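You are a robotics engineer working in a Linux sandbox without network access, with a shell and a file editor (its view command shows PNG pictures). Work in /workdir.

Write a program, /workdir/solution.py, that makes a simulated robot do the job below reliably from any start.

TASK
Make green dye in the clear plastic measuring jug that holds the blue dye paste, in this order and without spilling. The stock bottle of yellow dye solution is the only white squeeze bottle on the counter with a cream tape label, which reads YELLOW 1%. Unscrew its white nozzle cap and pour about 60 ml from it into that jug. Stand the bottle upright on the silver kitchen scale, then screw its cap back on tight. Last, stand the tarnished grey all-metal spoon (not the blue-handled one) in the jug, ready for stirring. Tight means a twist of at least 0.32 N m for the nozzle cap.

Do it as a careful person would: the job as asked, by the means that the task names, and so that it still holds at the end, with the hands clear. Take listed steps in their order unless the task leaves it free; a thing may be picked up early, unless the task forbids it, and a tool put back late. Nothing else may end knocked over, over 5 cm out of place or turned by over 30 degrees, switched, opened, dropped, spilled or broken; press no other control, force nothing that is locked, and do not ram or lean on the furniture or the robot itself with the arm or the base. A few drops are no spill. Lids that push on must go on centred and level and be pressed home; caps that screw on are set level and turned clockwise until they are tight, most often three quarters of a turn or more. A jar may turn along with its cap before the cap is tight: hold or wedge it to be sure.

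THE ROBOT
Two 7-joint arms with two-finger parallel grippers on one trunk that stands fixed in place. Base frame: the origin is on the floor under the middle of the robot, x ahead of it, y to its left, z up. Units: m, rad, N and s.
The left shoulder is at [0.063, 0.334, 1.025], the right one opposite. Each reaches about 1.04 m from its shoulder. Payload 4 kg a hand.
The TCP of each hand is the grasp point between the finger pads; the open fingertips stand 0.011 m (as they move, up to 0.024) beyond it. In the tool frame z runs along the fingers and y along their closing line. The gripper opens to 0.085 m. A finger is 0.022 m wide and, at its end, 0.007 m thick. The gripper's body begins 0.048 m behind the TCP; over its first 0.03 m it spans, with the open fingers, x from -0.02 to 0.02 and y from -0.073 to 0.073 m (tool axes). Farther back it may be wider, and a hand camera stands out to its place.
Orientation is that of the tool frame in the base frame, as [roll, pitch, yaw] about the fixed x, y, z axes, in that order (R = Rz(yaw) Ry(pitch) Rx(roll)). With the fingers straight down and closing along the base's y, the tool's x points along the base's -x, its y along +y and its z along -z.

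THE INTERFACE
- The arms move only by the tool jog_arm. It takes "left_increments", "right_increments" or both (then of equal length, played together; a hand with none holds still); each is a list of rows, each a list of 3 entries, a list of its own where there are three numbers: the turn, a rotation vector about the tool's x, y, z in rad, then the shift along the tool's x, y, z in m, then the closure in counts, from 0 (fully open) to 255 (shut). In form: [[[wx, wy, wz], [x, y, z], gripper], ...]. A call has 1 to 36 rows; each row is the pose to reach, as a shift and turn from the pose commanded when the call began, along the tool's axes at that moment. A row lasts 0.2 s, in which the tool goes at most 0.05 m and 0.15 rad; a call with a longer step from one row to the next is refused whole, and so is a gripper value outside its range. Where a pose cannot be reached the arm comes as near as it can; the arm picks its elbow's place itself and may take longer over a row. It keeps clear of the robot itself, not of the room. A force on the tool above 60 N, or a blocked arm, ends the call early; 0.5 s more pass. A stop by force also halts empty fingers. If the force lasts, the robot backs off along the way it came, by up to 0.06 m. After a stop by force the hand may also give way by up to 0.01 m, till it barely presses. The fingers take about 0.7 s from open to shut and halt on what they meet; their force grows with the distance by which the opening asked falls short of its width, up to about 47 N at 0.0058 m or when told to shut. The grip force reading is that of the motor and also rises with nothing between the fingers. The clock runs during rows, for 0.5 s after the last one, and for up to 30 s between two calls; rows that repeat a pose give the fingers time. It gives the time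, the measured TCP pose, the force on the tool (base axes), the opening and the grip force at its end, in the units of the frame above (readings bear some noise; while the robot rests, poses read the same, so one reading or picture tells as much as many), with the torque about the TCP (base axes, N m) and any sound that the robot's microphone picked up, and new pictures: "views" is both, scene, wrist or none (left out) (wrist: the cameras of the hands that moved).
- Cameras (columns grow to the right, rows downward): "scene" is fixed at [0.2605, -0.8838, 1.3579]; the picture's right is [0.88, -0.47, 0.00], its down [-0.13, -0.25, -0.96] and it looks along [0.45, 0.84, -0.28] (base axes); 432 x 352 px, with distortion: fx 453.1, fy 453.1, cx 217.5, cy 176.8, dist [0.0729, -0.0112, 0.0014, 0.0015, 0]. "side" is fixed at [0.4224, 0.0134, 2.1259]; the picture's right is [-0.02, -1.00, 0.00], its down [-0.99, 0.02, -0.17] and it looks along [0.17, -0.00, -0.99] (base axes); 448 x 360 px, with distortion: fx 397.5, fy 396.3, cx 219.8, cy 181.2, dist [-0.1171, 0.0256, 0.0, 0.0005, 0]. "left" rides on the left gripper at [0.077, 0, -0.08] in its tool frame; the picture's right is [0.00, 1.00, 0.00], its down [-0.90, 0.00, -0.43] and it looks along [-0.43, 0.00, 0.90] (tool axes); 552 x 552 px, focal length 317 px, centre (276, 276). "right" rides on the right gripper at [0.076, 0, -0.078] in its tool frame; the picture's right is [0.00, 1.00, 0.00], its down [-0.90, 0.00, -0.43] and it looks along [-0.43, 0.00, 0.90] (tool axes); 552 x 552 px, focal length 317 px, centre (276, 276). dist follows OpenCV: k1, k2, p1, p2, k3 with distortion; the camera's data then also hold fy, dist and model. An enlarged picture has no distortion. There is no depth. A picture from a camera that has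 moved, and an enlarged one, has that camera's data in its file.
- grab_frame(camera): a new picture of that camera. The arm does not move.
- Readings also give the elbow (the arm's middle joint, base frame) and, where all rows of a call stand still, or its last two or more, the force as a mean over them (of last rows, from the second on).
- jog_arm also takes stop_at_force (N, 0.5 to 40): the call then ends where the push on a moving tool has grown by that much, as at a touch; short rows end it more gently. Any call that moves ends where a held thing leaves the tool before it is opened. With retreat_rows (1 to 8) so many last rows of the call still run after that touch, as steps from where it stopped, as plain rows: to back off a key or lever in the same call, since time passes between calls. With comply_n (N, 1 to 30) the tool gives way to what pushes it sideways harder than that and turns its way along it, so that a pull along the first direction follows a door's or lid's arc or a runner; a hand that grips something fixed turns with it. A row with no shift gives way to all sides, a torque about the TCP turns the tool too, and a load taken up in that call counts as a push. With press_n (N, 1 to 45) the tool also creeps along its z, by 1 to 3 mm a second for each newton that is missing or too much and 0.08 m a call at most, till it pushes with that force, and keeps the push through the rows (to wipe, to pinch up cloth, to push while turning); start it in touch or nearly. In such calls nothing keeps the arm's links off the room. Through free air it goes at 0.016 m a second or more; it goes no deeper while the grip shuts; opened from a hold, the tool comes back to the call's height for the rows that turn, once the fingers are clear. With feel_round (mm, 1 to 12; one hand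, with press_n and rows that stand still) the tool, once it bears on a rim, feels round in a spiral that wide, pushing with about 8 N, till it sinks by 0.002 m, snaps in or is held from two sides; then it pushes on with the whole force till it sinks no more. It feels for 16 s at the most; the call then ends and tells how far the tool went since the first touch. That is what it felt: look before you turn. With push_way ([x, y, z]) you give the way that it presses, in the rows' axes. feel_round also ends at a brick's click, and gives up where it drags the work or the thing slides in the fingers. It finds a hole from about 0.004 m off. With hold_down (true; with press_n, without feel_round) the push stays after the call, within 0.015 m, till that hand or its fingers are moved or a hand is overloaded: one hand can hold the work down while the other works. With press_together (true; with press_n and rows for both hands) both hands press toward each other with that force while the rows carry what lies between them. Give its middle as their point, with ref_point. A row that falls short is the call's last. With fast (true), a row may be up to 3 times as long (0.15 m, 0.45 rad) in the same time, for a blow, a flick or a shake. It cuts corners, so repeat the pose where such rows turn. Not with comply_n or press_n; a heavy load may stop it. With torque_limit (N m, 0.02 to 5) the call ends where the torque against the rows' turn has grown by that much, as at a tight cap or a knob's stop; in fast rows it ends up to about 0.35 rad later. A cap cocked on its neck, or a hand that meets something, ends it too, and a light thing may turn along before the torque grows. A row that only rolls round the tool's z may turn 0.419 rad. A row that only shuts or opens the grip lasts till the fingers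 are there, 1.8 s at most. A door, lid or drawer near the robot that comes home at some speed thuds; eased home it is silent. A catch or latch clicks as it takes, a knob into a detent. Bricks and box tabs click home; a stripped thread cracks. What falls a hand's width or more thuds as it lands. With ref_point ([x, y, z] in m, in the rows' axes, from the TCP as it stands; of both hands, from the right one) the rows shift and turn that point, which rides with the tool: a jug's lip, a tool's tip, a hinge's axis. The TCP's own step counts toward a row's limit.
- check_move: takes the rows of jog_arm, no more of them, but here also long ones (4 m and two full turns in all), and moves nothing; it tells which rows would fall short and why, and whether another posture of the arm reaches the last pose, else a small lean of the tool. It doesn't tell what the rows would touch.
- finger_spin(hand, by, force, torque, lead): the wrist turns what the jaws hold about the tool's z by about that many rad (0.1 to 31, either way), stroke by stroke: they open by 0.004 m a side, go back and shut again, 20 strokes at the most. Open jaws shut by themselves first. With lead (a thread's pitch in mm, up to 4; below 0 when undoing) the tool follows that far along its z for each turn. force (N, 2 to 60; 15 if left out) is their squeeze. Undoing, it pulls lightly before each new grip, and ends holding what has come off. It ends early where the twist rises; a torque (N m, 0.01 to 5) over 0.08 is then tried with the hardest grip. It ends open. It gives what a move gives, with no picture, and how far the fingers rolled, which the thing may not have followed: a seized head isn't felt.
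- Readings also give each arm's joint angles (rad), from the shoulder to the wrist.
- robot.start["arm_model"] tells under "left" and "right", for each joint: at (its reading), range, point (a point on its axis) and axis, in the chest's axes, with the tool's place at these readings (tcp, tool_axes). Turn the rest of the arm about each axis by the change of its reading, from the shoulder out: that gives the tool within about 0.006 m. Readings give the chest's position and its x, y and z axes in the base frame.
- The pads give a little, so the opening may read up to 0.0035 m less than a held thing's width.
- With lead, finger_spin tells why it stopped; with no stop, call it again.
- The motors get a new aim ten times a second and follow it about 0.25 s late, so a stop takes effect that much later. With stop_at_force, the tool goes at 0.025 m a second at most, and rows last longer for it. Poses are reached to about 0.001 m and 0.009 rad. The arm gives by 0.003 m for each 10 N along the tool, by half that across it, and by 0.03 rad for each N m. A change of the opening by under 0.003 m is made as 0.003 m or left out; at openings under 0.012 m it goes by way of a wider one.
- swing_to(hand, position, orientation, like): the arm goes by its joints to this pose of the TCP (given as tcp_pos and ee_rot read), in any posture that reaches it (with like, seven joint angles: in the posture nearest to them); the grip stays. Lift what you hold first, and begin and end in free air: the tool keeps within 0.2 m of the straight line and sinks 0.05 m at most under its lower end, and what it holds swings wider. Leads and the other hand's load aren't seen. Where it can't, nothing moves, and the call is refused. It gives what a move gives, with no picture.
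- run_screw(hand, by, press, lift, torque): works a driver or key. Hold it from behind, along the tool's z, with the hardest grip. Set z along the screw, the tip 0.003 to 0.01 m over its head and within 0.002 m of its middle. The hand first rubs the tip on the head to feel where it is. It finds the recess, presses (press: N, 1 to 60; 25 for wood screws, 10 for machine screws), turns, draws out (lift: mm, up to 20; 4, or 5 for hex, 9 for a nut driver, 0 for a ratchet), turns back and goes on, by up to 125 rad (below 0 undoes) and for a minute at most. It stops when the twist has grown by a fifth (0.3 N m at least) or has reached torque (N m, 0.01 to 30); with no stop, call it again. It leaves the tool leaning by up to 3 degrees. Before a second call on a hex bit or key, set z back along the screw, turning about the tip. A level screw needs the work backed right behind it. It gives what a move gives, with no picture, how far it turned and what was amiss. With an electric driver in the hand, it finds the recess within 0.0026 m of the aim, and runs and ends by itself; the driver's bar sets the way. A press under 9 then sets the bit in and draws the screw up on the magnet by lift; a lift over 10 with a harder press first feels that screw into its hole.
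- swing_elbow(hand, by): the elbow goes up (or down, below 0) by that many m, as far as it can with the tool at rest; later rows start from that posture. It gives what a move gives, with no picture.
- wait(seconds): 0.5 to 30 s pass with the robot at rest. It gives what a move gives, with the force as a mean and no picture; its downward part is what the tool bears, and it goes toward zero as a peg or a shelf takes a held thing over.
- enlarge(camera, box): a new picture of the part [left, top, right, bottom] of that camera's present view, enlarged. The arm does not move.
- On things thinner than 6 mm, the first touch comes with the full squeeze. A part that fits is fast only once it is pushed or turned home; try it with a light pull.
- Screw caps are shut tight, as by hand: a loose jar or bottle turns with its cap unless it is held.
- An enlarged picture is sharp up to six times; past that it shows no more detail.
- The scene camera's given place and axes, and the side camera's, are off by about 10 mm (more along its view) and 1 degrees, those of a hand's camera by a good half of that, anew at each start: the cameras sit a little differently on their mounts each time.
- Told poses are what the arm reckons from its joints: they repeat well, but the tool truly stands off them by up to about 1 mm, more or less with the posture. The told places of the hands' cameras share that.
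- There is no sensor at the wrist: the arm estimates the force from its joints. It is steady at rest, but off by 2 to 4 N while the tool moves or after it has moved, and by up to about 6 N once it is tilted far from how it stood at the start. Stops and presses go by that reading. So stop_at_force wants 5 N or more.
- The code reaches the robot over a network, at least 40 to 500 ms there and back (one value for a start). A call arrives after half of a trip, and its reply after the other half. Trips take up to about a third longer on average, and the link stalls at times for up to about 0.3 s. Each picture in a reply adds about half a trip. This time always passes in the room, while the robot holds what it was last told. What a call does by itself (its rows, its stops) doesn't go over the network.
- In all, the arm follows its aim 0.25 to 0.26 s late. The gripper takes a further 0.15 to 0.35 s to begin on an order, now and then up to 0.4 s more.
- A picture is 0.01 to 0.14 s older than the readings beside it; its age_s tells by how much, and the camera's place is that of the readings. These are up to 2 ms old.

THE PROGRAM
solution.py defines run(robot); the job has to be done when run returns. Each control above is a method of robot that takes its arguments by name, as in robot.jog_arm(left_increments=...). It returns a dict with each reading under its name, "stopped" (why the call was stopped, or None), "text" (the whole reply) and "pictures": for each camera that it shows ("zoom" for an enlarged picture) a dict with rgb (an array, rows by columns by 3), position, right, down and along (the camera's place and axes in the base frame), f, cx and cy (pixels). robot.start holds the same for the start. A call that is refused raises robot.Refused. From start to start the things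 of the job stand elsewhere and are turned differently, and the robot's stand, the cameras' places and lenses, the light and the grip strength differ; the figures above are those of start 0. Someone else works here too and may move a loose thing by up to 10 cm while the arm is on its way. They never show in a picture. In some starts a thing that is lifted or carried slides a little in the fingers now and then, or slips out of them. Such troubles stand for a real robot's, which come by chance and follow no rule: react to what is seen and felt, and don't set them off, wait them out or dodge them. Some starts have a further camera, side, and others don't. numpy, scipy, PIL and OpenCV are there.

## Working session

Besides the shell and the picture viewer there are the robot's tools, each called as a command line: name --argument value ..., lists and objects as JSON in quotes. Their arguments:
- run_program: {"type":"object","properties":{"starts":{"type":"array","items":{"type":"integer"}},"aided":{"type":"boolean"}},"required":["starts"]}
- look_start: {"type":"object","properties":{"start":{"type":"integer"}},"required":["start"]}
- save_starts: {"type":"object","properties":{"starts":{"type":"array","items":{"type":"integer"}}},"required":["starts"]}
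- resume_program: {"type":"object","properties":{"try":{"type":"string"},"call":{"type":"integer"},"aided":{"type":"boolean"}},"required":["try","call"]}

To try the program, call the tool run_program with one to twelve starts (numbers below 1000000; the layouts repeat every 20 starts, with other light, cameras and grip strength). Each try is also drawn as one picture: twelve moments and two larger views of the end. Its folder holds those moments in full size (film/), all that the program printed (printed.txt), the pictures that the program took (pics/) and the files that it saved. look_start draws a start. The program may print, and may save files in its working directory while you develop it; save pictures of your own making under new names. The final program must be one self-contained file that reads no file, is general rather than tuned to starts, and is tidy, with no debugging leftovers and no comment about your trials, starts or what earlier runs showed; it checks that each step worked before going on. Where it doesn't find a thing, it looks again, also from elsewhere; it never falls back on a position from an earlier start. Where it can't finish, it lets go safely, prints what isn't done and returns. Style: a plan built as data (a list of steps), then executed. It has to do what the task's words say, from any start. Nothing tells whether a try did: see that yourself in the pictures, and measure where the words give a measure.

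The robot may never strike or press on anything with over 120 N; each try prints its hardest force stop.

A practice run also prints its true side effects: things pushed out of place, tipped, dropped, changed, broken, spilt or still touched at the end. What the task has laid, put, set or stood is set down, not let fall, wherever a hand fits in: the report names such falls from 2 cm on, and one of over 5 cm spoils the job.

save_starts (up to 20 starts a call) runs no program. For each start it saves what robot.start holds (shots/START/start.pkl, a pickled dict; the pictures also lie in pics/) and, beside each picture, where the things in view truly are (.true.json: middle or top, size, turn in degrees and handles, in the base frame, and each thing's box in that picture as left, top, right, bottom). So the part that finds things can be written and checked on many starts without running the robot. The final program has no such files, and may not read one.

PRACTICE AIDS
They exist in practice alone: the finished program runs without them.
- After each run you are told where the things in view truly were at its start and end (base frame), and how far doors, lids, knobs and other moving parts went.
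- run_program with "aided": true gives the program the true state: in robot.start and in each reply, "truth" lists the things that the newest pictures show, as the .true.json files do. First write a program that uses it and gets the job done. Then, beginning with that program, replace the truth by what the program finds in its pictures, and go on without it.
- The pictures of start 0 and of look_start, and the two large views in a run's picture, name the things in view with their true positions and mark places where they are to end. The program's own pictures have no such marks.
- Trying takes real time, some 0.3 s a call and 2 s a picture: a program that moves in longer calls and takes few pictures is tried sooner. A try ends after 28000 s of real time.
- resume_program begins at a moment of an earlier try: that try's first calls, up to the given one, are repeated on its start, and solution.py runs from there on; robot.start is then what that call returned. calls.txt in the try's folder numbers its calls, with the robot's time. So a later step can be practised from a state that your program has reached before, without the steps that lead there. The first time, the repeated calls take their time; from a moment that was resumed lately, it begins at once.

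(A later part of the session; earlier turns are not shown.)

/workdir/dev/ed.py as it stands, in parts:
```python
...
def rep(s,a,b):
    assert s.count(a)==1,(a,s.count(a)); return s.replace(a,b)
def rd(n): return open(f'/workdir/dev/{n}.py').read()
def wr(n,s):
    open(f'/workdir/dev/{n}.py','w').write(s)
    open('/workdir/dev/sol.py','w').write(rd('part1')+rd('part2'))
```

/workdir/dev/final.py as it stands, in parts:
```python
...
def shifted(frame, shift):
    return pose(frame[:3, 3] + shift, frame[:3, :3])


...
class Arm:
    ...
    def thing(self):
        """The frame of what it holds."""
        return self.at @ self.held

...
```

View /tmp/m1.png

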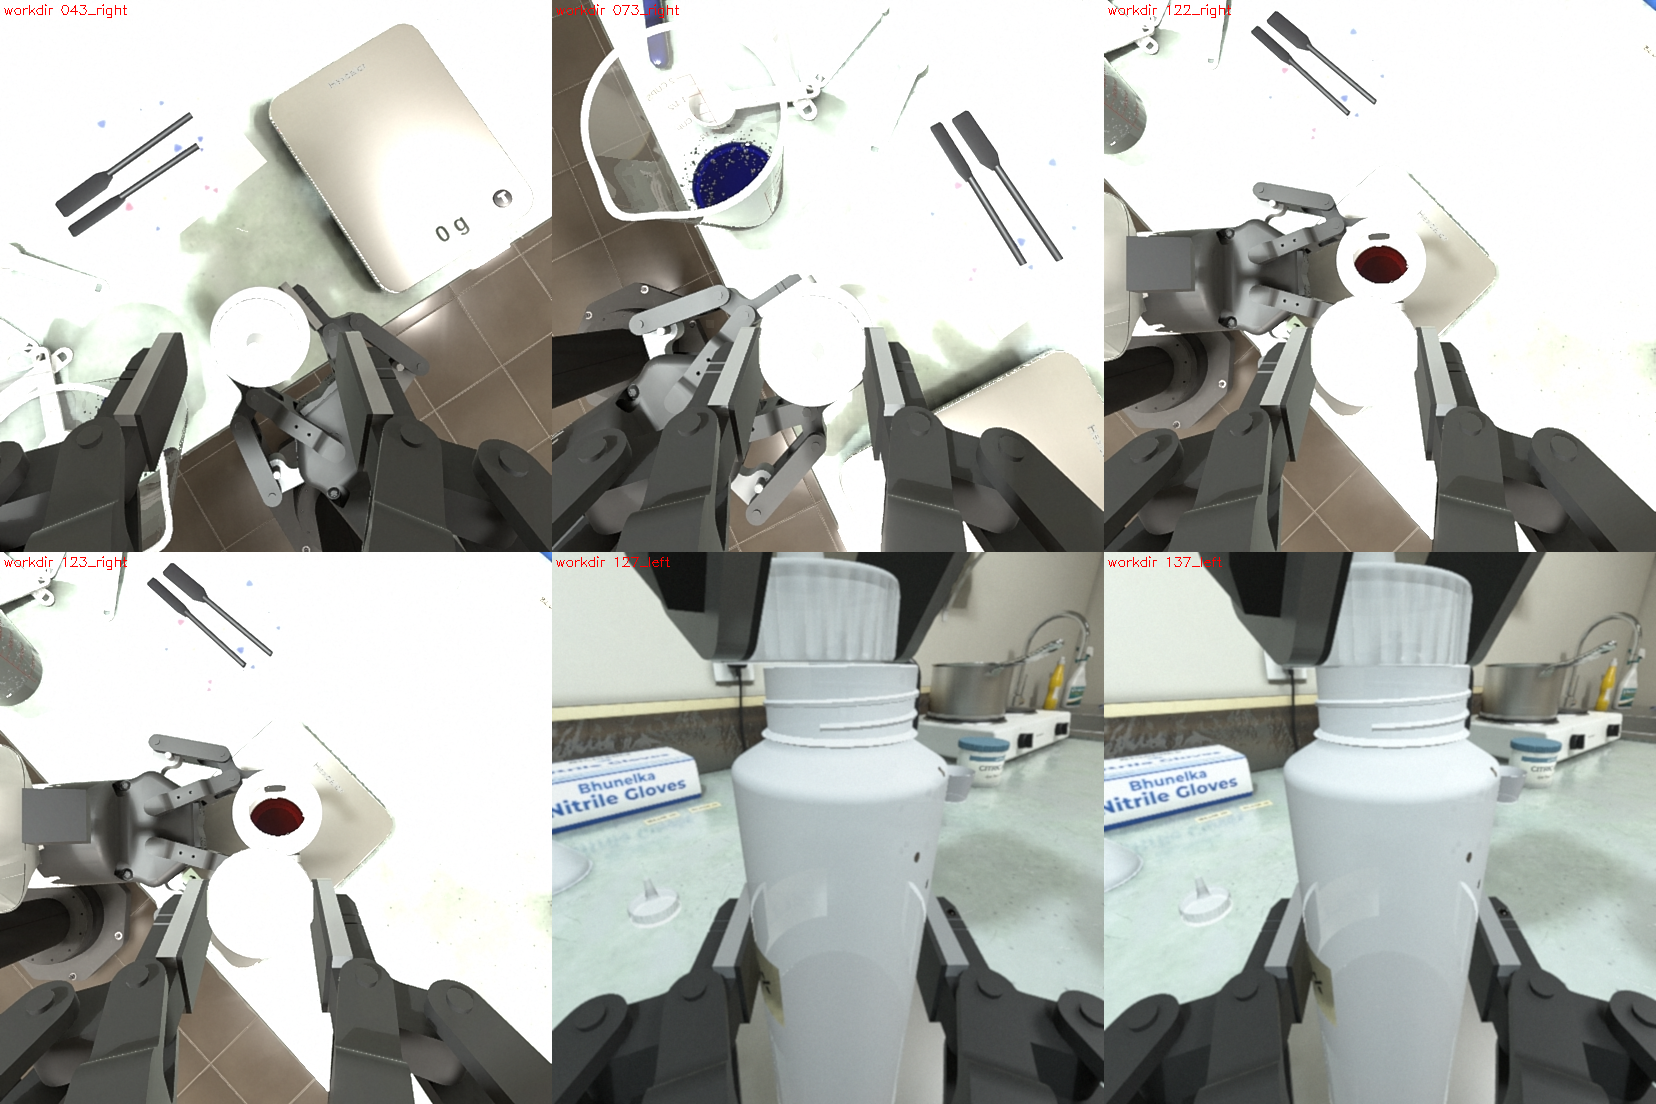

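```bash
cd /workdir/runs; for d in 036_* 037_*; do [ -f $d/lines.txt ] || continue; echo "## $d $(grep -c 'dazzled True' $d/lines.txt)"; grep -E "held cap|neck \[|cap gap|held up|cap from above|not done|== done" $d/lines.txt | head -14; done; cat /workdir/dev/stress.py
```

```text
## 036_start61 0
 32    95  cap from above [-0.1  1.6  0. ] 0.39
 71   162  held cap [ 0.7  0.6 -1.1] [-0.5  0.8 -0. ] 0.44
 72   162  held cap [ 0.6  0.8 -0.4] [ 0.9 -1.5  0. ] 0.39
113   240  held cap [ 1.4  0.7 -0.3] [-1.6  0.5  0. ] 0.50
114   240  held cap [ 1.5  0.6 -0.3] [-1.9  0.6  0. ] 0.48
114   240  neck [-0.3  0.9 -0.1] 0.82
116   244  miss [-0.2 -0.1 -0. ] held up [ 0.4 -0.   2.2]
118   246  cap gap 4.8 0.83
118   246  held up [ 0.6 -0.2  2.1]
147   308  cap gap -0.4 0.59
186   373 == done, with about 58 ml poured
## 036_start62 0
 32    98  cap from above [-1.7 -0.   0. ] 0.14
 56   148  held cap [-1.   2.4 -0. ] [-0.5  1.8  0. ] 0.44
 57   148  held cap [-1.5  2.5  0.4] [ 1.5 -0.  -0. ] 0.36
 98   226  held cap [-0.6  2.7  0.7] [-0.8  1.3 -0. ] 0.38
 99   226  held cap [-0.2  2.8  0.6] [-4.3  1.8 -0. ] 0.38
 99   226  neck [-1.5  2.8 -0. ] 0.60
101   230  miss [ 0.6 -0.1 -0. ] held up [0.1 0.7 7.3]
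103   232  cap gap 5.4 0.70
103   232  held up [ 1.2 -1.2  2.6]
126   284  cap gap 0.6 0.57
165   348 == done, with about 62 ml poured
## 036_start63 0
 32   108  cap from above [-2.4 -0.8  0. ] 0.59
 56   160  held cap [ 0.9  0.6 -1.5] [-1.5  0.7 -0. ] 0.84
 97   240  held cap [0.  0.2 0.2] [-0.2 -0.7 -0. ] 0.86
 97   240  neck [-2.2 -0.6 -0. ] 0.88
 99   244  miss [-0.2  0.1  0. ] held up [0.7 0.1 3.7]
101   246  held up [0.8 0.  3.9]
132   311  cap gap -0.4 0.58
171   381 == done, with about 62 ml poured
## 036_start64 0
 54   188  cap from above [1.7 2.2 0. ] 0.66
 78   242  held cap [ 0.8  1.2 -2.3] [-1.7  0.4 -0. ] 0.94
170   472 == not done: pour 60 ml into the jug; stand the bottle on the scale; screw its cap on tight; let go of the bottle; pick up the grey spoon; stand the spoon in the jug; take the hands clear
## 036_start648316 0
 32    97  cap from above [ 2.7 -3.5  0. ] 0.19
 56   149  held cap [ 4.1 -0.9  7.2] [ 0.4  1.3 -0. ] 0.42
 57   149  held cap [ 5.  -1.1  7.5] [-2.1  4.6 -0. ] 0.45
106   244  held cap [ 4.4 -0.7  8.4] [-0.3  1.8 -0. ] 0.42
107   244  held cap [ 4.5 -0.7  8.5] [-0.9  1.5 -0. ] 0.45
107   244  neck [ 5.  -9.3  0.1] 0.45
109   249  miss [-0.   0.2 -0. ] held up [-0.  -0.4  7.7]
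111   251  cap gap 5.4 0.26
111   251  held up [ 0.  -1.1  8. ]
115   257  held cap [ 4.6 -0.7  8.4] [-0.6  0.9  0. ] 0.42
116   257  held cap [ 4.9 -0.6  8.8] [-3.7  2.5  0. ] 0.39
116   257  neck [0.7 0.4 0.1] 0.48
118   261  miss [ 0.7 -0.2 -0. ] held up [-0.2 -0.3  7.4]
120   263  cap gap 5.4 0.25
## 036_start65 0
 35   110  cap from above [1.9 2.3 0. ] 0.58
 59   162  held cap [-0.4  0.5  3.6] [-1.4  0.3 -0. ] 0.92
 90   239 == not done: pour 60 ml into the jug; stand the bottle on the scale; screw its cap on tight; let go of the bottle; pick up the grey spoon; stand the spoon in the jug; take the hands clear
## 036_start66 0
 70   224 == not done: take hold of the stock bottle; unscrew its cap; pour 60 ml into the jug; stand the bottle on the scale; screw its cap on tight; let go of the bottle; pick up the grey spoon; stand the spoon in the jug; take the hands clear
## 036_start67 0
 32   105  cap from above [0.4 0.8 0. ] 0.73
 56   155  held cap [ 1.2  0.3 -0.3] [-1.3  0.5 -0. ] 0.91
 97   234  held cap [0.2 0.6 0.3] [ 0.1 -0.1  0. ] 0.97
 97   234  neck [-0.3  1.1 -0. ] 0.90
 99   238  miss [ 0.4  0.2 -0. ] held up [-0.2 -0.5  2.5]
101   240  held up [-0.  -0.3  2.4]
126   294  cap gap -0.4 0.85
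165   363 == done, with about 60 ml poured
## 036_start68 0
 32   100  cap from above [ 3.7 -0.8  0. ] 0.56
 56   152  held cap [ 1.7 -0.2  4.9] [-1.3  1.  -0. ] 0.92
 97   233  held cap [0.3 0.5 5.8] [ 0.5 -0.2  0. ] 0.95
 97   233  neck [ 6.6 -9.6  0. ] 1.00
 99   238  miss [-0.   0.4 -0. ] held up [-0.7  0.1  8.7]
101   240  cap gap 10.6 0.44
101   240  held up [-2.5  0.4  9.8]
105   246  held cap [ 0.3 -0.4  4.5] [-0.   0.1 -0. ] 0.95
105   246  neck [-3.5  3.7  0.2] 0.70
107   250  miss [0.7 0.3 0. ] held up [-0.9 -0.5  2.9]
109   252  cap gap 4.8 1.08
109   252  held up [-0.2  1.1  2.8]
132   302  cap gap 0.6 1.02
171   365 == done, with about 58 ml poured
## 036_start69 0
 33   100  cap from above [-1.8  1.1  0. ] 0.19
 57   151  held cap [-1.1  0.9 -0.8] [0.6 0.1 0. ] 0.33
 58   151  held cap [-1.4  0.7 -1. ] [1.6 0.5 0. ] 0.31
 90   232 == not done: pour 60 ml into the jug; stand the bottle on the scale; screw its cap on tight; let go of the bottle; pick up the grey spoon; stand the spoon in the jug; take the hands clear
## 036_start70 0
 32    98  cap from above [-1.4  0.3  0. ] 0.75
 56   148  held cap [-0.  -0.7 -0.1] [-1.5  0.4  0. ] 0.94
147   334 == not done: pour 60 ml into the jug; stand the bottle on the scale; screw its cap on tight; let go of the bottle; pick up the grey spoon; stand the spoon in the jug; take the hands clear
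## 036_start71 0
 32   114  cap from above [0.1 1.2 0. ] 0.70
 56   170  held cap [-0.8  0.1  1.1] [-1.8  0.5  0. ] 0.92
 97   259  held cap [1.2 0.1 2. ] [ 0.3 -0.3  0. ] 0.97
 97   259  neck [ 4.1 -5.8 -0.1] 1.00
 99   265  miss [-0.   0.3  0. ] held up [-0.3 -0.1  9.1]
101   267  cap gap 11.0 0.23
101   267  held up [-0.6 -3.8  9.2]
105   275  held cap [-0.2 -0.4  1. ] [-0.   0.1  0. ] 0.97
105   275  neck [-4.1  4.1  0.1] 0.83
107   280  miss [-0.4 -0.4  0. ] held up [0.7 0.1 3.2]
109   282  cap gap 5.0 1.01
109   282  held up [0.9 0.  2.9]
138   350  cap gap -0.4 0.41
177   426 == done, with about 58 ml poured
## 037_start648316 1
 32    97  cap from above [ 1.5 -2.9  0. ] 0.25
 56   149  held cap [ 3.8 -1.4  3.8] [-0.3  0.7 -0. ] 0.48
 57   149  held cap [ 4.1 -1.3  4.3] [-0.9  0.2 -0. ] 0.50
 98   220  held cap [ 4.6 -1.1  5.2] [-1.2  0.7 -0. ] 0.44
 99   220  held cap [ 5.  -1.   5.1] [-3.7  0.7 -0. ] 0.42
 99   220  neck [ 4.  -6.6  0.1] 0.50
101   225  miss [ 0.6  0.3 -0. ] held up [-0.4 -0.2  8.3]
103   227  cap gap 5.8 0.29
103   227  held up [1.8 0.1 8.9]
107   232  held cap [ 4.8 -1.   4.9] [-1.6  0.  -0. ] 0.42
108   232  held cap [ 5.1 -1.3  4.8] [-1.5  2.5 -0. ] 0.41
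108   232  neck [ 4.1 -6.2  0.3] 0.53
110   237  miss [ 0.3 -0.3 -0. ] held up [-0.3  0.3  8.2]
112   239  cap gap 10.8 0.32
## 037_start69 1
 32   100  cap from above [-2.6  0.5  0. ] 0.20
 56   150  held cap [-1.4  0.4 -0.7] [-0.2  0.3 -0. ] 0.33
 57   150  held cap [-1.4  0.2 -1.1] [0.7 1.2 0. ] 0.31
 98   227  held cap [-1.4  1.1 -0.4] [-0.3  1.4  0. ] 0.39
 99   227  held cap [-1.6  0.9 -0.7] [-0.7  3.   0. ] 0.42
 99   227  neck [-2.3  1.1 -0. ] 0.75
101   232  miss [-0.1 -0.2  0. ] held up [-0.1  0.5  7.3]
103   234  cap gap 5.2 0.86
103   234  held up [0.5 0.1 2.2]
126   286  cap gap 0.6 1.10
165   355 == done, with about 58 ml poured
## 037_start700002 0
 32   101  cap from above [0.3 2.3 0. ] 0.62
 56   149  held cap [ 0.2  0.2 -1. ] [-1.1  1.1 -0. ] 0.92
113   247  held cap [ 0.3  0.2 -0.2] [ 0.4 -0.4  0. ] 0.92
113   247  neck [0.3 0.9 0. ] 0.87
115   252  miss [ 0.2 -0.5 -0. ] held up [-0.   0.4  2.7]
117   253  cap gap 4.8 0.90
117   253  held up [0.3 0.2 2.7]
140   303  cap gap 0.4 1.26
179   365 == done, with about 58 ml poured
## 037_start700032 0
 32   100  cap from above [-0.3  2.1  0. ] 0.64
 56   148  held cap [ 1.2  0.9 -3.1] [-1.2  0.8 -0. ] 0.91
 97   225  held cap [-0.8  0.2 -1.6] [0.4 0.  0. ] 0.94
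 97   225  neck [0.  2.8 0.7] 0.92
 99   230  miss [0.2 0.1 0. ] held up [-0.2 -0.   2.5]
101   232  cap gap 4.6 0.81
101   232  held up [ 0.2 -0.5  2.8]
124   281  cap gap 0.4 0.90
163   347 == done, with about 60 ml poured
## 037_start700058 0
 32   113  cap from above [1.4 2.1 0. ] 0.59
 56   164  held cap [-1.3 -0.1  0.7] [-1.7  0.4  0. ] 0.91
 97   247  held cap [-0.4 -0.1  2.8] [ 3.6 -2.   0. ] 0.94
 97   247  neck [ 0.8 -2.6  0. ] 0.77
 99   252  miss [ 0.1  0.4 -0. ] held up [-0.2 -0.2  3.7]
101   254  cap gap 4.8 0.96
101   254  held up [-0.2  0.1  3.6]
124   305  cap gap 0.4 0.90
163   379 == done, with about 62 ml poured
## 037_start72 1
 32   100  cap from above [0.2 1.6 0. ] 0.17
 56   152  held cap [ 1.  -0.7  3.6] [ 1.1  0.  -0. ] 0.39
 57   152  held cap [ 0.9 -0.8  3.6] [ 2.9  0.  -0. ] 0.39
 98   231  held cap [ 0.9 -0.2  4.2] [-0.7  0.9 -0. ] 0.39
 99   231  held cap [ 1.2 -0.3  4.5] [-1.5  2.2 -0. ] 0.38
 99   231  neck [-0.7 -0.9  0. ] 0.57
101   237  miss [ 0.  0. -0.] held up [0.3 0.1 7.5]
103   239  cap gap 10.2 0.28
103   239  held up [-0.  -2.7  8. ]
107   245  held cap [ 0.7 -0.6  4. ] [-0.3  1.1 -0. ] 0.38
108   245  held cap [ 0.9 -0.5  4.3] [-1.1  2.  -0. ] 0.36
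108   245  neck [-0.6 -1.1  0. ] 0.57
110   250  miss [ 0.4  0.2 -0. ] held up [-0.  -0.4  7.4]
112   253  cap gap 5.0 0.91
## 037_start73 1
 32    98  cap from above [-2.1  1.3  0. ] 0.25
 56   147  held cap [-2.2  0.2 -0.3] [-1.  -0.5 -0. ] 0.41
 57   147  held cap [-2.3  0.1  0. ] [-0.1 -0.5 -0. ] 0.38
 98   220  held cap [-1.7  0.2 -0.7] [-0.3  3.  -0. ] 0.42
 99   220  held cap [-1.5  0.6 -0.9] [-2.3  3.6 -0. ] 0.42
 99   220  neck [-1.8  0.3 -0. ] 0.78
101   225  miss [ 0.3  0.3 -0. ] held up [0.4 0.7 6.5]
103   227  cap gap 10.4 0.41
103   227  held up [0.1 0.2 7.2]
107   233  held cap [-1.3 -0.1 -0.3] [-0.1  4.1 -0. ] 0.45
108   233  held cap [-1.2 -0.1 -0.5] [-1.8  4.1 -0. ] 0.39
108   233  neck [-1.5  0.5  0.1] 0.77
110   238  miss [-0.3  0.2  0. ] held up [0.3 0.2 6.4]
112   240  cap gap 5.2 0.92
## 037_start74 1
 32   110  cap from above [-0.9  2.9  0. ] 0.20
 56   166  held cap [-2.3  0.9 -0.3] [-0.3  0.1 -0. ] 0.41
 57   166  held cap [-2.5  0.8 -0.8] [0.8 0.8 0. ] 0.39
 98   256  held cap [-2.1  1.  -0.6] [-0.2 -0.  -0. ] 0.33
 99   256  held cap [-2.1  0.9 -1.4] [-0.5  2.4  0. ] 0.36
 99   256  neck [-3.7  2.8 -0.1] 0.63
101   262  miss [ 0.4 -0.3 -0. ] held up [-0.4  0.4  7.5]
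103   264  cap gap 10.6 0.32
103   264  held up [-1.2 -0.1  8.1]
107   271  held cap [-1.9  0.7 -1.4] [-0.6  0.5  0. ] 0.33
108   271  held cap [-1.8  0.8 -1.1] [-3.   1.9  0. ] 0.38
108   271  neck [-3.1  2.5  0.2] 0.62
110   278  miss [-0.1  0.   0. ] held up [-0.3  0.1  7.3]
112   280  cap gap 10.6 0.48
## 037_start75 1
 32    94  cap from above [2.  0.8 0. ] 0.17
 56   146  held cap [ 2.1 -0.8  2.8] [ 0.3 -0.   0. ] 0.30
 57   146  held cap [ 2.3 -0.8  3.8] [-0.4 -0.7 -0. ] 0.28
 98   219  held cap [ 0.3 -0.9  6.9] [-0.8  1.3 -0. ] 0.34
 99   219  held cap [ 0.5 -0.9  7.5] [-1.7  2.2 -0. ] 0.38
 99   219  neck [ 1.4 -3.4  0.1] 0.53
101   224  miss [-0.1 -0.2 -0. ] held up [ 0.3 -0.2  4. ]
103   226  cap gap 5.6 0.65
103   226  held up [ 0.2 -1.6 -0.1]
137   302  cap gap 0.4 0.40
176   361 == done, with about 63 ml poured
"""practice harness: overexposed cameras, a blind or missed set-on of the cap"""
import sys,os; sys.path.insert(0,'/workdir/dev')
import numpy as np, sol, wrap
MODES=['right99']
class Bright:
    def __init__(s,robot,hand,median):
        s._r,s.hand,s.start,s.Refused=robot,hand,robot.start,robot.Refused
        s.gain=median/np.median(robot.start['pictures'][hand]['rgb'])
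    def __getattr__(s,name):
        f=getattr(s._r,name)
        def g(**kw):
            r=f(**kw); p=(r.get('pictures') or {}).get(s.hand)
            if p: p['rgb']=np.uint8(np.clip(np.float32(p['rgb'])*s.gain,0,255))
            return r
        return g
def run(robot):
    mode='plain'
    if all(29<np.median(robot.start['pictures'][h]['rgb'])<66 for h in ('left','right')):
        k=0
        while True:
            try: os.mkdir(f'/tmp/inject_{k}'); break
            except FileExistsError: k+=1
        mode=MODES[k%len(MODES)]
    print('MODE',mode)
    if mode[-2:].isdigit(): robot=Bright(robot,mode[:-2],int(mode[-2:]))
    if mode=='blind':
        real=sol.cap_gap; n=[]
        def cap_gap(*a):
            n.append(1); return real(*a) if len(n)>1 else None
        sol.cap_gap=cap_gap
    if mode=='miss':
        real=sol.fit; n=[]
        def fit(shots,outline,*a,**k):
            f,p=real(shots,outline,*a,**k)
            if outline is sol.OPEN_NECK and not n:
                n.append(1); return sol.shifted(f,[0.004,-0.004,0]),1.0
            return f,p
        sol.fit=fit
    wrap.PEEK=False
    wrap.run(robot,quiet=True)
```

```bash
cd /workdir/dev; cp part2.py part2_v37.py; cp final.py final_v37.py; cat ed.py; grep -n "def see_held_cap" -A16 part2.py; grep -n "def set_cap_on_neck" -A32 part2.py; cat solution_dev.py; cat /workdir/runs/037_start72/solution.py
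```

```text
def sub(s,a,b,new):
    i=s.index(a); j=s.index(b,i); return s[:i]+new+s[j:]
def rep(s,a,b):
    assert s.count(a)==1,(a,s.count(a)); return s.replace(a,b)
def rd(n): return open(f'/workdir/dev/{n}.py').read()
def wr(n,s):
    open(f'/workdir/dev/{n}.py','w').write(s)
    open('/workdir/dev/sol.py','w').write(rd('part1')+rd('part2'))
430:def see_held_cap(job):
431-    """Measures how the cap sits in the right hand. Gives the picture."""
432-    right = job.right
433-    for doubt in (1.0, 2.5):
434-        shot = right.look(hide_fingers=False)
435-        spread = np.multiply([0.002, 0.002, 0.002, 0.05, 0.05, 0], doubt)
436-        seen, part = fit([shot], CAP_FROM_ABOVE, right.thing(), spread, 4.0 * doubt ** 0.5, 0.01)
437-        report(f"  held cap {((np.linalg.inv(right.thing()) @ seen)[:3, 3] * 1000).round(1)} {np.degrees(turn_between(right.thing(), seen)).round(1)} {part:.2f}")
438-        if part > 0.55 and not right.dazzled:
439-            right.held = np.linalg.inv(right.at) @ seen @ pose(-UP * right.sight_error)
440-            break
441-    return shot
442-
443-
444-def gauge_cap(job):
445-    """Looks at the cap, gripped at a known height, and so learns the camera's error in height."""
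446-    right = job.right
644:def set_cap_on_neck(job, azimuth):
645-    """Sees the cap and the neck in one picture, lowers the cap on level and starts it on the thread,
646-    which it sees from the side or else feels. After two misses it feels round. Gives the cap's seat."""
647-    left, right = job.left, job.right
648-
649-    def over_neck(height):
650-        return right.carrying(upright(seat + UP * height, azimuth))
651-
652-    seat = place(left.thing(), UP * CAP_SEAT)
653-    right.reach(backed(over_neck(0.03), 0.08))
654-    for nudge in [0, 0] + [0.0035 * heading(k * math.pi / 3) for k in range(6)]:
655-        right.travel(shifted(over_neck(0.045), -0.046 * heading(azimuth)), step=0.015)
656-        neck, part = fit([see_held_cap(job)], OPEN_NECK, left.thing(), [0.003, 0.003, 0, 0, 0, 0], 4.0, 0.003)
657-        report(f"  neck {((place(neck, UP * CAP_SEAT) - seat) * 1000).round(1)} {part:.2f}")
658-        seat = place(neck if part > 0.4 and not right.dazzled else left.thing(), UP * CAP_SEAT) + nudge
659-        right.travel(over_neck(0.045), over_neck(0.016), step=0.01)
660-        miss = (right.aimed[:3, 3] - right.at[:3, 3]) * [1, 1, 0]
661-        right.go(shifted(over_neck(0.0030), miss), step=0.002)
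662-        report(f"  miss {(miss * 1000).round(1)} held up {((right.at - right.aimed)[:3, 3] * 1000).round(1)}")
663-        stroke(job, seat, -radians(45), LEAD)
664-        gap = see_cap_gap(job)
665-        report(f"  held up {((right.at - right.aimed)[:3, 3] * 1000).round(1)}")
666-        if (gap is not None and gap < 0.0085) or not cap_lifts_off(job):
667-            job.screwed = radians(45)
668-            return seat
669-        right.travel(shifted(right.aimed, UP * 0.03), step=0.01)
670-    raise Trouble("the cap does not go onto the neck")
671-
672-
673-def twist(job):
674-    """The torque between the hands, from both arms' readings."""
675-    return (job.right.torque[2] - job.left.torque[2]) / 2
676-
import sys; sys.path.insert(0,'/workdir/dev')
import wrap
def run(robot): wrap.run(robot,quiet=True)
import sys; sys.path.insert(0,'/workdir/dev')
import stress
def run(robot): stress.run(robot)
```

```bash
cd /workdir/dev; cat > /tmp/e40.py <<'EOF'
from ed import *
s=rd('part2')
s=rep(s,'''        if part > 0.55 and not right.dazzled:
            right.held''','''        if right.dazzled:       # a plain white disc tells only where its middle is
            seen = shifted(right.thing(), (seen[:3, 3] - right.thing()[:3, 3]) * [1, 1, 0])
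        if part > (0.25 if right.dazzled else 0.55):
            right.held''')
s=rep(s,"neck if part > 0.4 and not right.dazzled else","neck if part > 0.4 else")
wr('part2',s)
EOF
PYTHONPATH=. python /tmp/e40.py; python build.py; diff final_v37.py final.py; python mock.py final | tail -3; rm -rf /tmp/inject_*; cp /workdir/runs/037_start72/solution.py /workdir/solution.py
```

```text
unused local is_scale shots
1473 lines
1021c1021,1023
<         if part > 0.55 and not right.dazzled:
---
>         if right.dazzled:       # a plain white disc tells only where its middle is
>             seen = shifted(right.thing(), (seen[:3, 3] - right.thing()[:3, 3]) * [1, 1, 0])
>         if part > (0.25 if right.dazzled else 0.55):
1234c1236
<         seat = place(neck if part > 0.4 and not right.dazzled else left.thing(), UP * CAP_SEAT) + nudge
---
>         seat = place(neck if part > 0.4 else left.thing(), UP * CAP_SEAT) + nudge
fail screw 2 79 | stopped: test / not done: screw its ca {'left': [0.42, 0.35, 1.25], 'right': [0.48, -0.25, 1.18]} {'left': 0, 'right': 0}
fail screw 12 86 | stopped: test / not done: screw its ca {'left': [0.48, 0.1, 1.18], 'right': [0.48, -0.31, 1.2]} {'left': 0, 'right': 0}
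fail stand the spoon 4 121 | stopped: test / not done: stand the sp {'left': [0.4, 0.38, 1.18], 'right': [0.4, -0.25, 1.18]} {'left': 0, 'right': 0}
```

run_program --starts '[648316,69,72,73,74,75,61,62]' --aided true

```text
start 648316: the program ran to its end; ended at 343 s after 163 calls; force stops 0; side effects: none; picture: runs/038_start648316/film.png
truly, at the start (base frame, m): dye stock bottle middle [0.665, -0.163, 0.981], turned 173.0 degrees; plastic measuring jug middle [0.665, -0.011, 0.956], turned -149.0 degrees; kitchen scale pan top [0.748, -0.35, 0.918], turned -90.0 degrees; tarnished spoon middle [0.66, 0.378, 0.904], turned -90.0 degrees; mixing jug top [0.65, -0.02, 0.904], turned -149.0 degrees; nozzle cap middle [0.665, -0.163, 1.068], turned 173.0 degrees; blue-handled spoon middle [0.662, 0.205, 0.906], turned 73.0 degrees
truly, at the end (base frame, m): dye stock bottle middle [0.745, -0.355, 0.999], turned 124.0 degrees; plastic measuring jug middle [0.665, -0.011, 0.956], turned -149.0 degrees; kitchen scale pan top [0.748, -0.35, 0.918], turned -90.0 degrees; tarnished spoon middle [0.655, -0.041, 0.979], turned 105.0 degrees; mixing jug top [0.65, -0.02, 0.904], turned -149.0 degrees; nozzle cap middle [0.745, -0.355, 1.086], turned -178.0 degrees; blue-handled spoon middle [0.662, 0.205, 0.906], turned 73.0 degrees; ringed tablespoon measure middle [0.698, 0.044, 0.905], turned 166.0 degrees; kitchen scale tare button middle [0.644, -0.405, 0.919], slid to -0.0 (shut 0.0, open 0.002); teaspoon measure middle [0.732, 0.065, 0.902], turned 97.0 degrees; kitchen scale middle [0.73, -0.35, 0.909], turned -90.0 degrees; spoon ring middle [0.753, 0.042, 0.912], turned to -0.0 degrees (shut -40.0, open 40.0); eighth-teaspoon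 measure middle [0.803, 0.06, 0.903], turned to -0.0 degrees (shut -70.0, open 70.0); half-teaspoon measure middle [0.811, -0.013, 0.902], turned 40.0 degrees
truly, parts that move: kitchen scale tare button slides from 0 (shut) to 2 (open) mm: -0 at the start, -0 to -0 on the way, -0 at the end; dial turns from 0 (shut) to 355 (open) degrees: 0 at the start, 0 to 0 on the way, 0 at the end; eighth-teaspoon measure turns from -70 (shut) to 70 (open) degrees: -0 at the start, -0 to -0 on the way, -0 at the end; spoon ring turns from -40 (shut) to 40 (open) degrees: -0 at the start, -0 to -0 on the way, -0 at the end
MODE plain
== done, with about 58 ml poured

start 69: the program ran to its end; ended at 355 s after 163 calls; force stops 0; side effects: none; picture: runs/038_start69/film.png
truly, at the start (base frame, m): dye stock bottle middle [0.586, -0.207, 0.981], turned -16.0 degrees; plastic measuring jug middle [0.615, -0.011, 0.956], turned -149.0 degrees; kitchen scale pan top [0.698, -0.35, 0.918], turned -90.0 degrees; tarnished spoon middle [0.592, 0.442, 0.904], turned -85.0 degrees; mixing jug top [0.6, -0.02, 0.904], turned -149.0 degrees; nozzle cap middle [0.586, -0.207, 1.068], turned -16.0 degrees; blue-handled spoon middle [0.612, 0.205, 0.906], turned 73.0 degrees; ringed tablespoon measure middle [0.648, 0.044, 0.905], turned 166.0 degrees
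truly, at the end (base frame, m): dye stock bottle middle [0.686, -0.345, 0.999], turned -57.0 degrees; plastic measuring jug middle [0.615, -0.011, 0.956], turned -149.0 degrees; kitchen scale pan top [0.698, -0.35, 0.918], turned -90.0 degrees; tarnished spoon middle [0.605, -0.041, 0.979], turned 105.0 degrees; mixing jug top [0.6, -0.02, 0.904], turned -149.0 degrees; nozzle cap middle [0.686, -0.345, 1.086], turned 3.0 degrees; ringed tablespoon measure middle [0.648, 0.044, 0.905], turned 166.0 degrees; blue-handled spoon middle [0.612, 0.205, 0.906], turned 73.0 degrees; kitchen scale tare button middle [0.594, -0.405, 0.919], slid to -0.0 (shut 0.0, open 0.002); teaspoon measure middle [0.682, 0.065, 0.902], turned 97.0 degrees; kitchen scale middle [0.68, -0.35, 0.909], turned -90.0 degrees; eighth-teaspoon measure middle [0.753, 0.06, 0.903], turned to -0.0 degrees (shut -70.0, open 70.0); half-teaspoon measure middle [0.761, -0.013, 0.902], turned 40.0 degrees; squeeze bottle middle [0.851, 0.181, 0.981], turned -70.0 degrees; glass measuring cup middle [0.744, 0.362, 0.943], turned -50.0 degrees
truly, parts that move: kitchen scale tare button slides from 0 (shut) to 2 (open) mm: -0 at the start, -0 to -0 on the way, -0 at the end; dial turns from 0 (shut) to 355 (open) degrees: 0 at the start, 0 to 0 on the way, 0 at the end; spoon ring turns from -40 (shut) to 40 (open) degrees: -0 at the start, -0 to -0 on the way, -0 at the end; eighth-teaspoon measure turns from -70 (shut) to 70 (open) degrees: -0 at the start, -0 to -0 on the way, -0 at the end
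MODE right99
== done, with about 59 ml poured

start 72: the program ran to its end; ended at 364 s after 163 calls; force stops 0; side effects: none; picture: runs/038_start72/film.png
truly, at the start (base frame, m): dye stock bottle middle [0.67, -0.195, 0.981], turned -20.0 degrees; plastic measuring jug middle [0.615, -0.011, 0.956], turned -149.0 degrees; kitchen scale pan top [0.698, -0.35, 0.918], turned -90.0 degrees; tarnished spoon middle [0.61, 0.378, 0.904], turned -90.0 degrees; mixing jug top [0.6, -0.02, 0.904], turned -149.0 degrees; nozzle cap middle [0.67, -0.195, 1.068], turned -20.0 degrees; ringed tablespoon measure middle [0.648, 0.044, 0.905], turned 166.0 degrees; blue-handled spoon middle [0.612, 0.205, 0.906], turned 73.0 degrees
truly, at the end (base frame, m): dye stock bottle middle [0.686, -0.349, 0.999], turned -57.0 degrees; plastic measuring jug middle [0.615, -0.011, 0.956], turned -149.0 degrees; kitchen scale pan top [0.698, -0.35, 0.918], turned -90.0 degrees; tarnished spoon middle [0.605, -0.041, 0.979], turned 104.0 degrees; mixing jug top [0.6, -0.02, 0.904], turned -149.0 degrees; nozzle cap middle [0.686, -0.349, 1.086], turned 1.0 degrees; ringed tablespoon measure middle [0.648, 0.044, 0.905], turned 166.0 degrees; blue-handled spoon middle [0.612, 0.205, 0.906], turned 73.0 degrees; kitchen scale tare button middle [0.594, -0.405, 0.919], slid to -0.0 (shut 0.0, open 0.002); teaspoon measure middle [0.682, 0.065, 0.902], turned 97.0 degrees; spoon ring middle [0.703, 0.042, 0.912], turned to -0.0 degrees (shut -40.0, open 40.0); kitchen scale middle [0.68, -0.35, 0.909], turned -90.0 degrees; eighth-teaspoon measure middle [0.753, 0.06, 0.903], turned to -0.0 degrees (shut -70.0, open 70.0); half-teaspoon measure middle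 [0.761, -0.013, 0.902], turned 40.0 degrees; squeeze bottle middle [0.851, 0.181, 0.981], turned -70.0 degrees; glass measuring cup middle [0.744, 0.362, 0.943], turned -50.0 degrees
truly, parts that move: kitchen scale tare button slides from 0 (shut) to 2 (open) mm: -0 at the start, -0 to -0 on the way, -0 at the end; spoon ring turns from -40 (shut) to 40 (open) degrees: -0 at the start, -0 to -0 on the way, -0 at the end; eighth-teaspoon measure turns from -70 (shut) to 70 (open) degrees: -0 at the start, -0 to -0 on the way, -0 at the end; dial turns from 0 (shut) to 355 (open) degrees: 0 at the start, 0 to 0 on the way, 0 at the end
MODE right99
== done, with about 61 ml poured

start 73: the program ran to its end; ended at 342 s after 163 calls; force stops 0; side effects: none; picture: runs/038_start73/film.png
truly, at the start (base frame, m): dye stock bottle middle [0.722, -0.159, 0.981], turned -14.0 degrees; plastic measuring jug middle [0.615, -0.011, 0.956], turned -149.0 degrees; kitchen scale pan top [0.698, -0.35, 0.918], turned -90.0 degrees; tarnished spoon middle [0.599, 0.425, 0.904], turned -112.0 degrees; mixing jug top [0.6, -0.02, 0.904], turned -149.0 degrees; blue-handled spoon middle [0.612, 0.205, 0.906], turned 73.0 degrees; ringed tablespoon measure middle [0.648, 0.044, 0.905], turned 166.0 degrees; nozzle cap middle [0.721, -0.159, 1.068], turned -14.0 degrees
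truly, at the end (base frame, m): dye stock bottle middle [0.688, -0.35, 0.999], turned -70.0 degrees; plastic measuring jug middle [0.615, -0.011, 0.956], turned -149.0 degrees; kitchen scale pan top [0.698, -0.35, 0.918], turned -90.0 degrees; tarnished spoon middle [0.605, -0.041, 0.979], turned 104.0 degrees; mixing jug top [0.6, -0.02, 0.904], turned -149.0 degrees; nozzle cap middle [0.688, -0.35, 1.086], turned -5.0 degrees; ringed tablespoon measure middle [0.648, 0.044, 0.905], turned 166.0 degrees; blue-handled spoon middle [0.612, 0.205, 0.906], turned 73.0 degrees; kitchen scale tare button middle [0.594, -0.405, 0.919], slid to -0.0 (shut 0.0, open 0.002); teaspoon measure middle [0.682, 0.065, 0.902], turned 97.0 degrees; spoon ring middle [0.703, 0.042, 0.912], turned to -0.0 degrees (shut -40.0, open 40.0); kitchen scale middle [0.68, -0.35, 0.909], turned -90.0 degrees; eighth-teaspoon measure middle [0.753, 0.06, 0.903], turned to -0.0 degrees (shut -70.0, open 70.0); half-teaspoon measure middle [0.761, -0.013, 0.902], turned 40.0 degrees; squeeze bottle middle [0.851, 0.181, 0.981], turned -70.0 degrees; glass measuring cup middle [0.744, 0.362, 0.943], turned -50.0 degrees
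truly, parts that move: kitchen scale tare button slides from 0 (shut) to 2 (open) mm: -0 at the start, -0 to -0 on the way, -0 at the end; dial turns from 0 (shut) to 355 (open) degrees: 0 at the start, 0 to 0 on the way, 0 at the end; spoon ring turns from -40 (shut) to 40 (open) degrees: -0 at the start, -0 to -0 on the way, -0 at the end; eighth-teaspoon measure turns from -70 (shut) to 70 (open) degrees: -0 at the start, -0 to -0 on the way, -0 at the end
MODE right99
== done, with about 63 ml poured

start 74: the program ran to its end; ended at 405 s after 169 calls; force stops 0; side effects: none; picture: runs/038_start74/film.png
truly, at the start (base frame, m): dye stock bottle middle [0.63, -0.207, 0.981], turned -15.0 degrees; plastic measuring jug middle [0.615, -0.011, 0.956], turned -149.0 degrees; kitchen scale pan top [0.698, -0.35, 0.918], turned -90.0 degrees; tarnished spoon middle [0.594, 0.477, 0.904], turned 95.0 degrees; mixing jug top [0.6, -0.02, 0.904], turned -149.0 degrees; nozzle cap middle [0.63, -0.207, 1.068], turned -15.0 degrees; blue-handled spoon middle [0.612, 0.205, 0.906], turned 73.0 degrees; ringed tablespoon measure middle [0.648, 0.044, 0.905], turned 166.0 degrees
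truly, at the end (base frame, m): dye stock bottle middle [0.686, -0.343, 0.999], turned -57.0 degrees; plastic measuring jug middle [0.615, -0.011, 0.956], turned -149.0 degrees; kitchen scale pan top [0.698, -0.35, 0.918], turned -90.0 degrees; tarnished spoon middle [0.605, -0.041, 0.979], turned 106.0 degrees; mixing jug top [0.6, -0.02, 0.904], turned -149.0 degrees; nozzle cap middle [0.686, -0.343, 1.086], turned -7.0 degrees; ringed tablespoon measure middle [0.648, 0.044, 0.905], turned 166.0 degrees; blue-handled spoon middle [0.612, 0.205, 0.906], turned 73.0 degrees; kitchen scale tare button middle [0.594, -0.405, 0.919], slid to -0.0 (shut 0.0, open 0.002); teaspoon measure middle [0.682, 0.065, 0.902], turned 97.0 degrees; kitchen scale middle [0.68, -0.35, 0.909], turned -90.0 degrees; eighth-teaspoon measure middle [0.753, 0.06, 0.903], turned to -0.0 degrees (shut -70.0, open 70.0); half-teaspoon measure middle [0.761, -0.013, 0.902], turned 40.0 degrees; squeeze bottle middle [0.851, 0.181, 0.981], turned -70.0 degrees; glass measuring cup middle [0.744, 0.362, 0.943], turned -50.0 degrees
truly, parts that move: kitchen scale tare button slides from 0 (shut) to 2 (open) mm: -0 at the start, -0 to -0 on the way, -0 at the end; dial turns from 0 (shut) to 355 (open) degrees: 0 at the start, 0 to 0 on the way, 0 at the end; spoon ring turns from -40 (shut) to 40 (open) degrees: -0 at the start, -0 to -0 on the way, -0 at the end; eighth-teaspoon measure turns from -70 (shut) to 70 (open) degrees: -0 at the start, -0 to -0 on the way, -0 at the end
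MODE right99
== done, with about 60 ml poured

start 75: the program ran to its end; ended at 341 s after 164 calls; force stops 0; side effects: none; picture: runs/038_start75/film.png
truly, at the start (base frame, m): dye stock bottle middle [0.661, -0.188, 0.981], turned 67.0 degrees; plastic measuring jug middle [0.615, -0.011, 0.956], turned -149.0 degrees; kitchen scale pan top [0.698, -0.35, 0.918], turned -90.0 degrees; tarnished spoon middle [0.609, 0.463, 0.904], turned 97.0 degrees; mixing jug top [0.6, -0.02, 0.904], turned -149.0 degrees; nozzle cap middle [0.661, -0.188, 1.068], turned 67.0 degrees; ringed tablespoon measure middle [0.648, 0.044, 0.905], turned 166.0 degrees; blue-handled spoon middle [0.612, 0.205, 0.906], turned 73.0 degrees; teaspoon measure middle [0.682, 0.065, 0.902], turned 97.0 degrees
truly, at the end (base frame, m): dye stock bottle middle [0.691, -0.347, 0.999], turned 34.0 degrees; plastic measuring jug middle [0.615, -0.011, 0.956], turned -149.0 degrees; kitchen scale pan top [0.698, -0.35, 0.918], turned -90.0 degrees; tarnished spoon middle [0.605, -0.041, 0.979], turned 103.0 degrees; mixing jug top [0.6, -0.02, 0.904], turned -149.0 degrees; nozzle cap middle [0.691, -0.347, 1.086], turned 86.0 degrees; ringed tablespoon measure middle [0.648, 0.044, 0.905], turned 166.0 degrees; blue-handled spoon middle [0.612, 0.205, 0.906], turned 73.0 degrees; kitchen scale tare button middle [0.594, -0.405, 0.919], slid to -0.0 (shut 0.0, open 0.002); teaspoon measure middle [0.682, 0.065, 0.902], turned 97.0 degrees; spoon ring middle [0.703, 0.042, 0.912], turned to -0.0 degrees (shut -40.0, open 40.0); kitchen scale middle [0.68, -0.35, 0.909], turned -90.0 degrees; eighth-teaspoon measure middle [0.753, 0.06, 0.903], turned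 to -0.0 degrees (shut -70.0, open 70.0); half-teaspoon measure middle [0.761, -0.013, 0.902], turned 40.0 degrees; squeeze bottle middle [0.851, 0.181, 0.981], turned -70.0 degrees; glass measuring cup middle [0.744, 0.362, 0.943], turned -50.0 degrees
truly, parts that move: kitchen scale tare button slides from 0 (shut) to 2 (open) mm: -0 at the start, -0 to -0 on the way, -0 at the end; dial turns from 0 (shut) to 355 (open) degrees: 0 at the start, 0 to 0 on the way, 0 at the end; spoon ring turns from -40 (shut) to 40 (open) degrees: -0 at the start, -0 to -0 on the way, -0 at the end; eighth-teaspoon measure turns from -70 (shut) to 70 (open) degrees: -0 at the start, -0 to -0 on the way, -0 at the end
MODE right99
== done, with about 59 ml poured

start 61: the program ran to its end; ended at 481 s after 241 calls; force stops 0; side effects: none; picture: runs/038_start61/film.png
truly, at the start (base frame, m): dye stock bottle middle [0.77, -0.11, 0.981], turned -79.0 degrees; plastic measuring jug middle [0.665, 0.039, 0.956], turned -149.0 degrees; kitchen scale pan top [0.748, -0.3, 0.918], turned -90.0 degrees; tarnished spoon middle [0.66, 0.428, 0.904], turned -90.0 degrees; mixing jug top [0.65, 0.03, 0.904], turned -149.0 degrees
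truly, at the end (base frame, m): dye stock bottle middle [0.74, -0.299, 0.999], turned -137.0 degrees; plastic measuring jug middle [0.665, 0.039, 0.956], turned -149.0 degrees; kitchen scale pan top [0.748, -0.3, 0.918], turned -90.0 degrees; tarnished spoon middle [0.655, 0.009, 0.979], turned 104.0 degrees; mixing jug top [0.65, 0.03, 0.904], turned -149.0 degrees; nozzle cap middle [0.74, -0.299, 1.086], turned 37.0 degrees; kitchen scale tare button middle [0.644, -0.355, 0.919], slid to -0.0 (shut 0.0, open 0.002); ringed tablespoon measure middle [0.698, 0.094, 0.905], turned 166.0 degrees; blue-handled spoon middle [0.662, 0.255, 0.906], turned 73.0 degrees; kitchen scale middle [0.73, -0.3, 0.909], turned -90.0 degrees; teaspoon measure middle [0.732, 0.115, 0.902], turned 97.0 degrees; spoon ring middle [0.753, 0.092, 0.912], turned to -0.0 degrees (shut -40.0, open 40.0); eighth-teaspoon measure middle [0.803, 0.11, 0.903], turned to -0.0 degrees (shut -70.0, open 70.0); half-teaspoon measure middle [0.811, 0.037, 0.902], turned 40.0 degrees
truly, parts that move: kitchen scale tare button slides from 0 (shut) to 2 (open) mm: -0 at the start, -0 to -0 on the way, -0 at the end; dial turns from 0 (shut) to 355 (open) degrees: 0 at the start, 0 to 0 on the way, 0 at the end; spoon ring turns from -40 (shut) to 40 (open) degrees: -0 at the start, -0 to -0 on the way, -0 at the end; eighth-teaspoon measure turns from -70 (shut) to 70 (open) degrees: -0 at the start, -0 to -0 on the way, -0 at the end
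MODE right99
== done, with about 62 ml poured

start 62: the program ran to its end; ended at 349 s after 163 calls; force stops 0; side effects: none; picture: runs/038_start62/film.png
truly, at the start (base frame, m): dye stock bottle middle [0.761, -0.251, 0.981], turned 115.0 degrees; plastic measuring jug middle [0.665, -0.061, 0.956], turned -149.0 degrees; kitchen scale pan top [0.748, -0.4, 0.918], turned -90.0 degrees; tarnished spoon middle [0.659, 0.404, 0.904], turned 89.0 degrees; mixing jug top [0.65, -0.07, 0.904], turned -149.0 degrees; blue-handled spoon middle [0.662, 0.155, 0.906], turned 73.0 degrees; ringed tablespoon measure middle [0.698, -0.006, 0.905], turned 166.0 degrees
truly, at the end (base frame, m): dye stock bottle middle [0.737, -0.395, 0.999], turned 80.0 degrees; plastic measuring jug middle [0.665, -0.061, 0.956], turned -149.0 degrees; kitchen scale pan top [0.748, -0.4, 0.918], turned -90.0 degrees; tarnished spoon middle [0.655, -0.094, 0.98], turned 104.0 degrees; mixing jug top [0.65, -0.07, 0.904], turned -149.0 degrees; nozzle cap middle [0.737, -0.395, 1.086], turned 136.0 degrees; blue-handled spoon middle [0.662, 0.155, 0.906], turned 73.0 degrees; kitchen scale tare button middle [0.644, -0.455, 0.919], slid to -0.0 (shut 0.0, open 0.002); ringed tablespoon measure middle [0.698, -0.006, 0.905], turned 166.0 degrees; teaspoon measure middle [0.732, 0.015, 0.902], turned 97.0 degrees; kitchen scale middle [0.73, -0.4, 0.909], turned -90.0 degrees; spoon ring middle [0.753, -0.008, 0.912], turned to -0.0 degrees (shut -40.0, open 40.0); eighth-teaspoon measure middle [0.803, 0.01, 0.903], turned to -0.0 degrees (shut -70.0, open 70.0); glass measuring cup middle [0.794, 0.312, 0.943], turned -50.0 degrees
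truly, parts that move: kitchen scale tare button slides from 0 (shut) to 2 (open) mm: -0 at the start, -0 to -0 on the way, -0 at the end; dial turns from 0 (shut) to 355 (open) degrees: 0 at the start, 0 to 0 on the way, 0 at the end; eighth-teaspoon measure turns from -70 (shut) to 70 (open) degrees: -0 at the start, -0 to -0 on the way, -0 at the end; spoon ring turns from -40 (shut) to 40 (open) degrees: -0 at the start, -0 to -0 on the way, -0 at the end
MODE right99
== done, with about 64 ml poured
```

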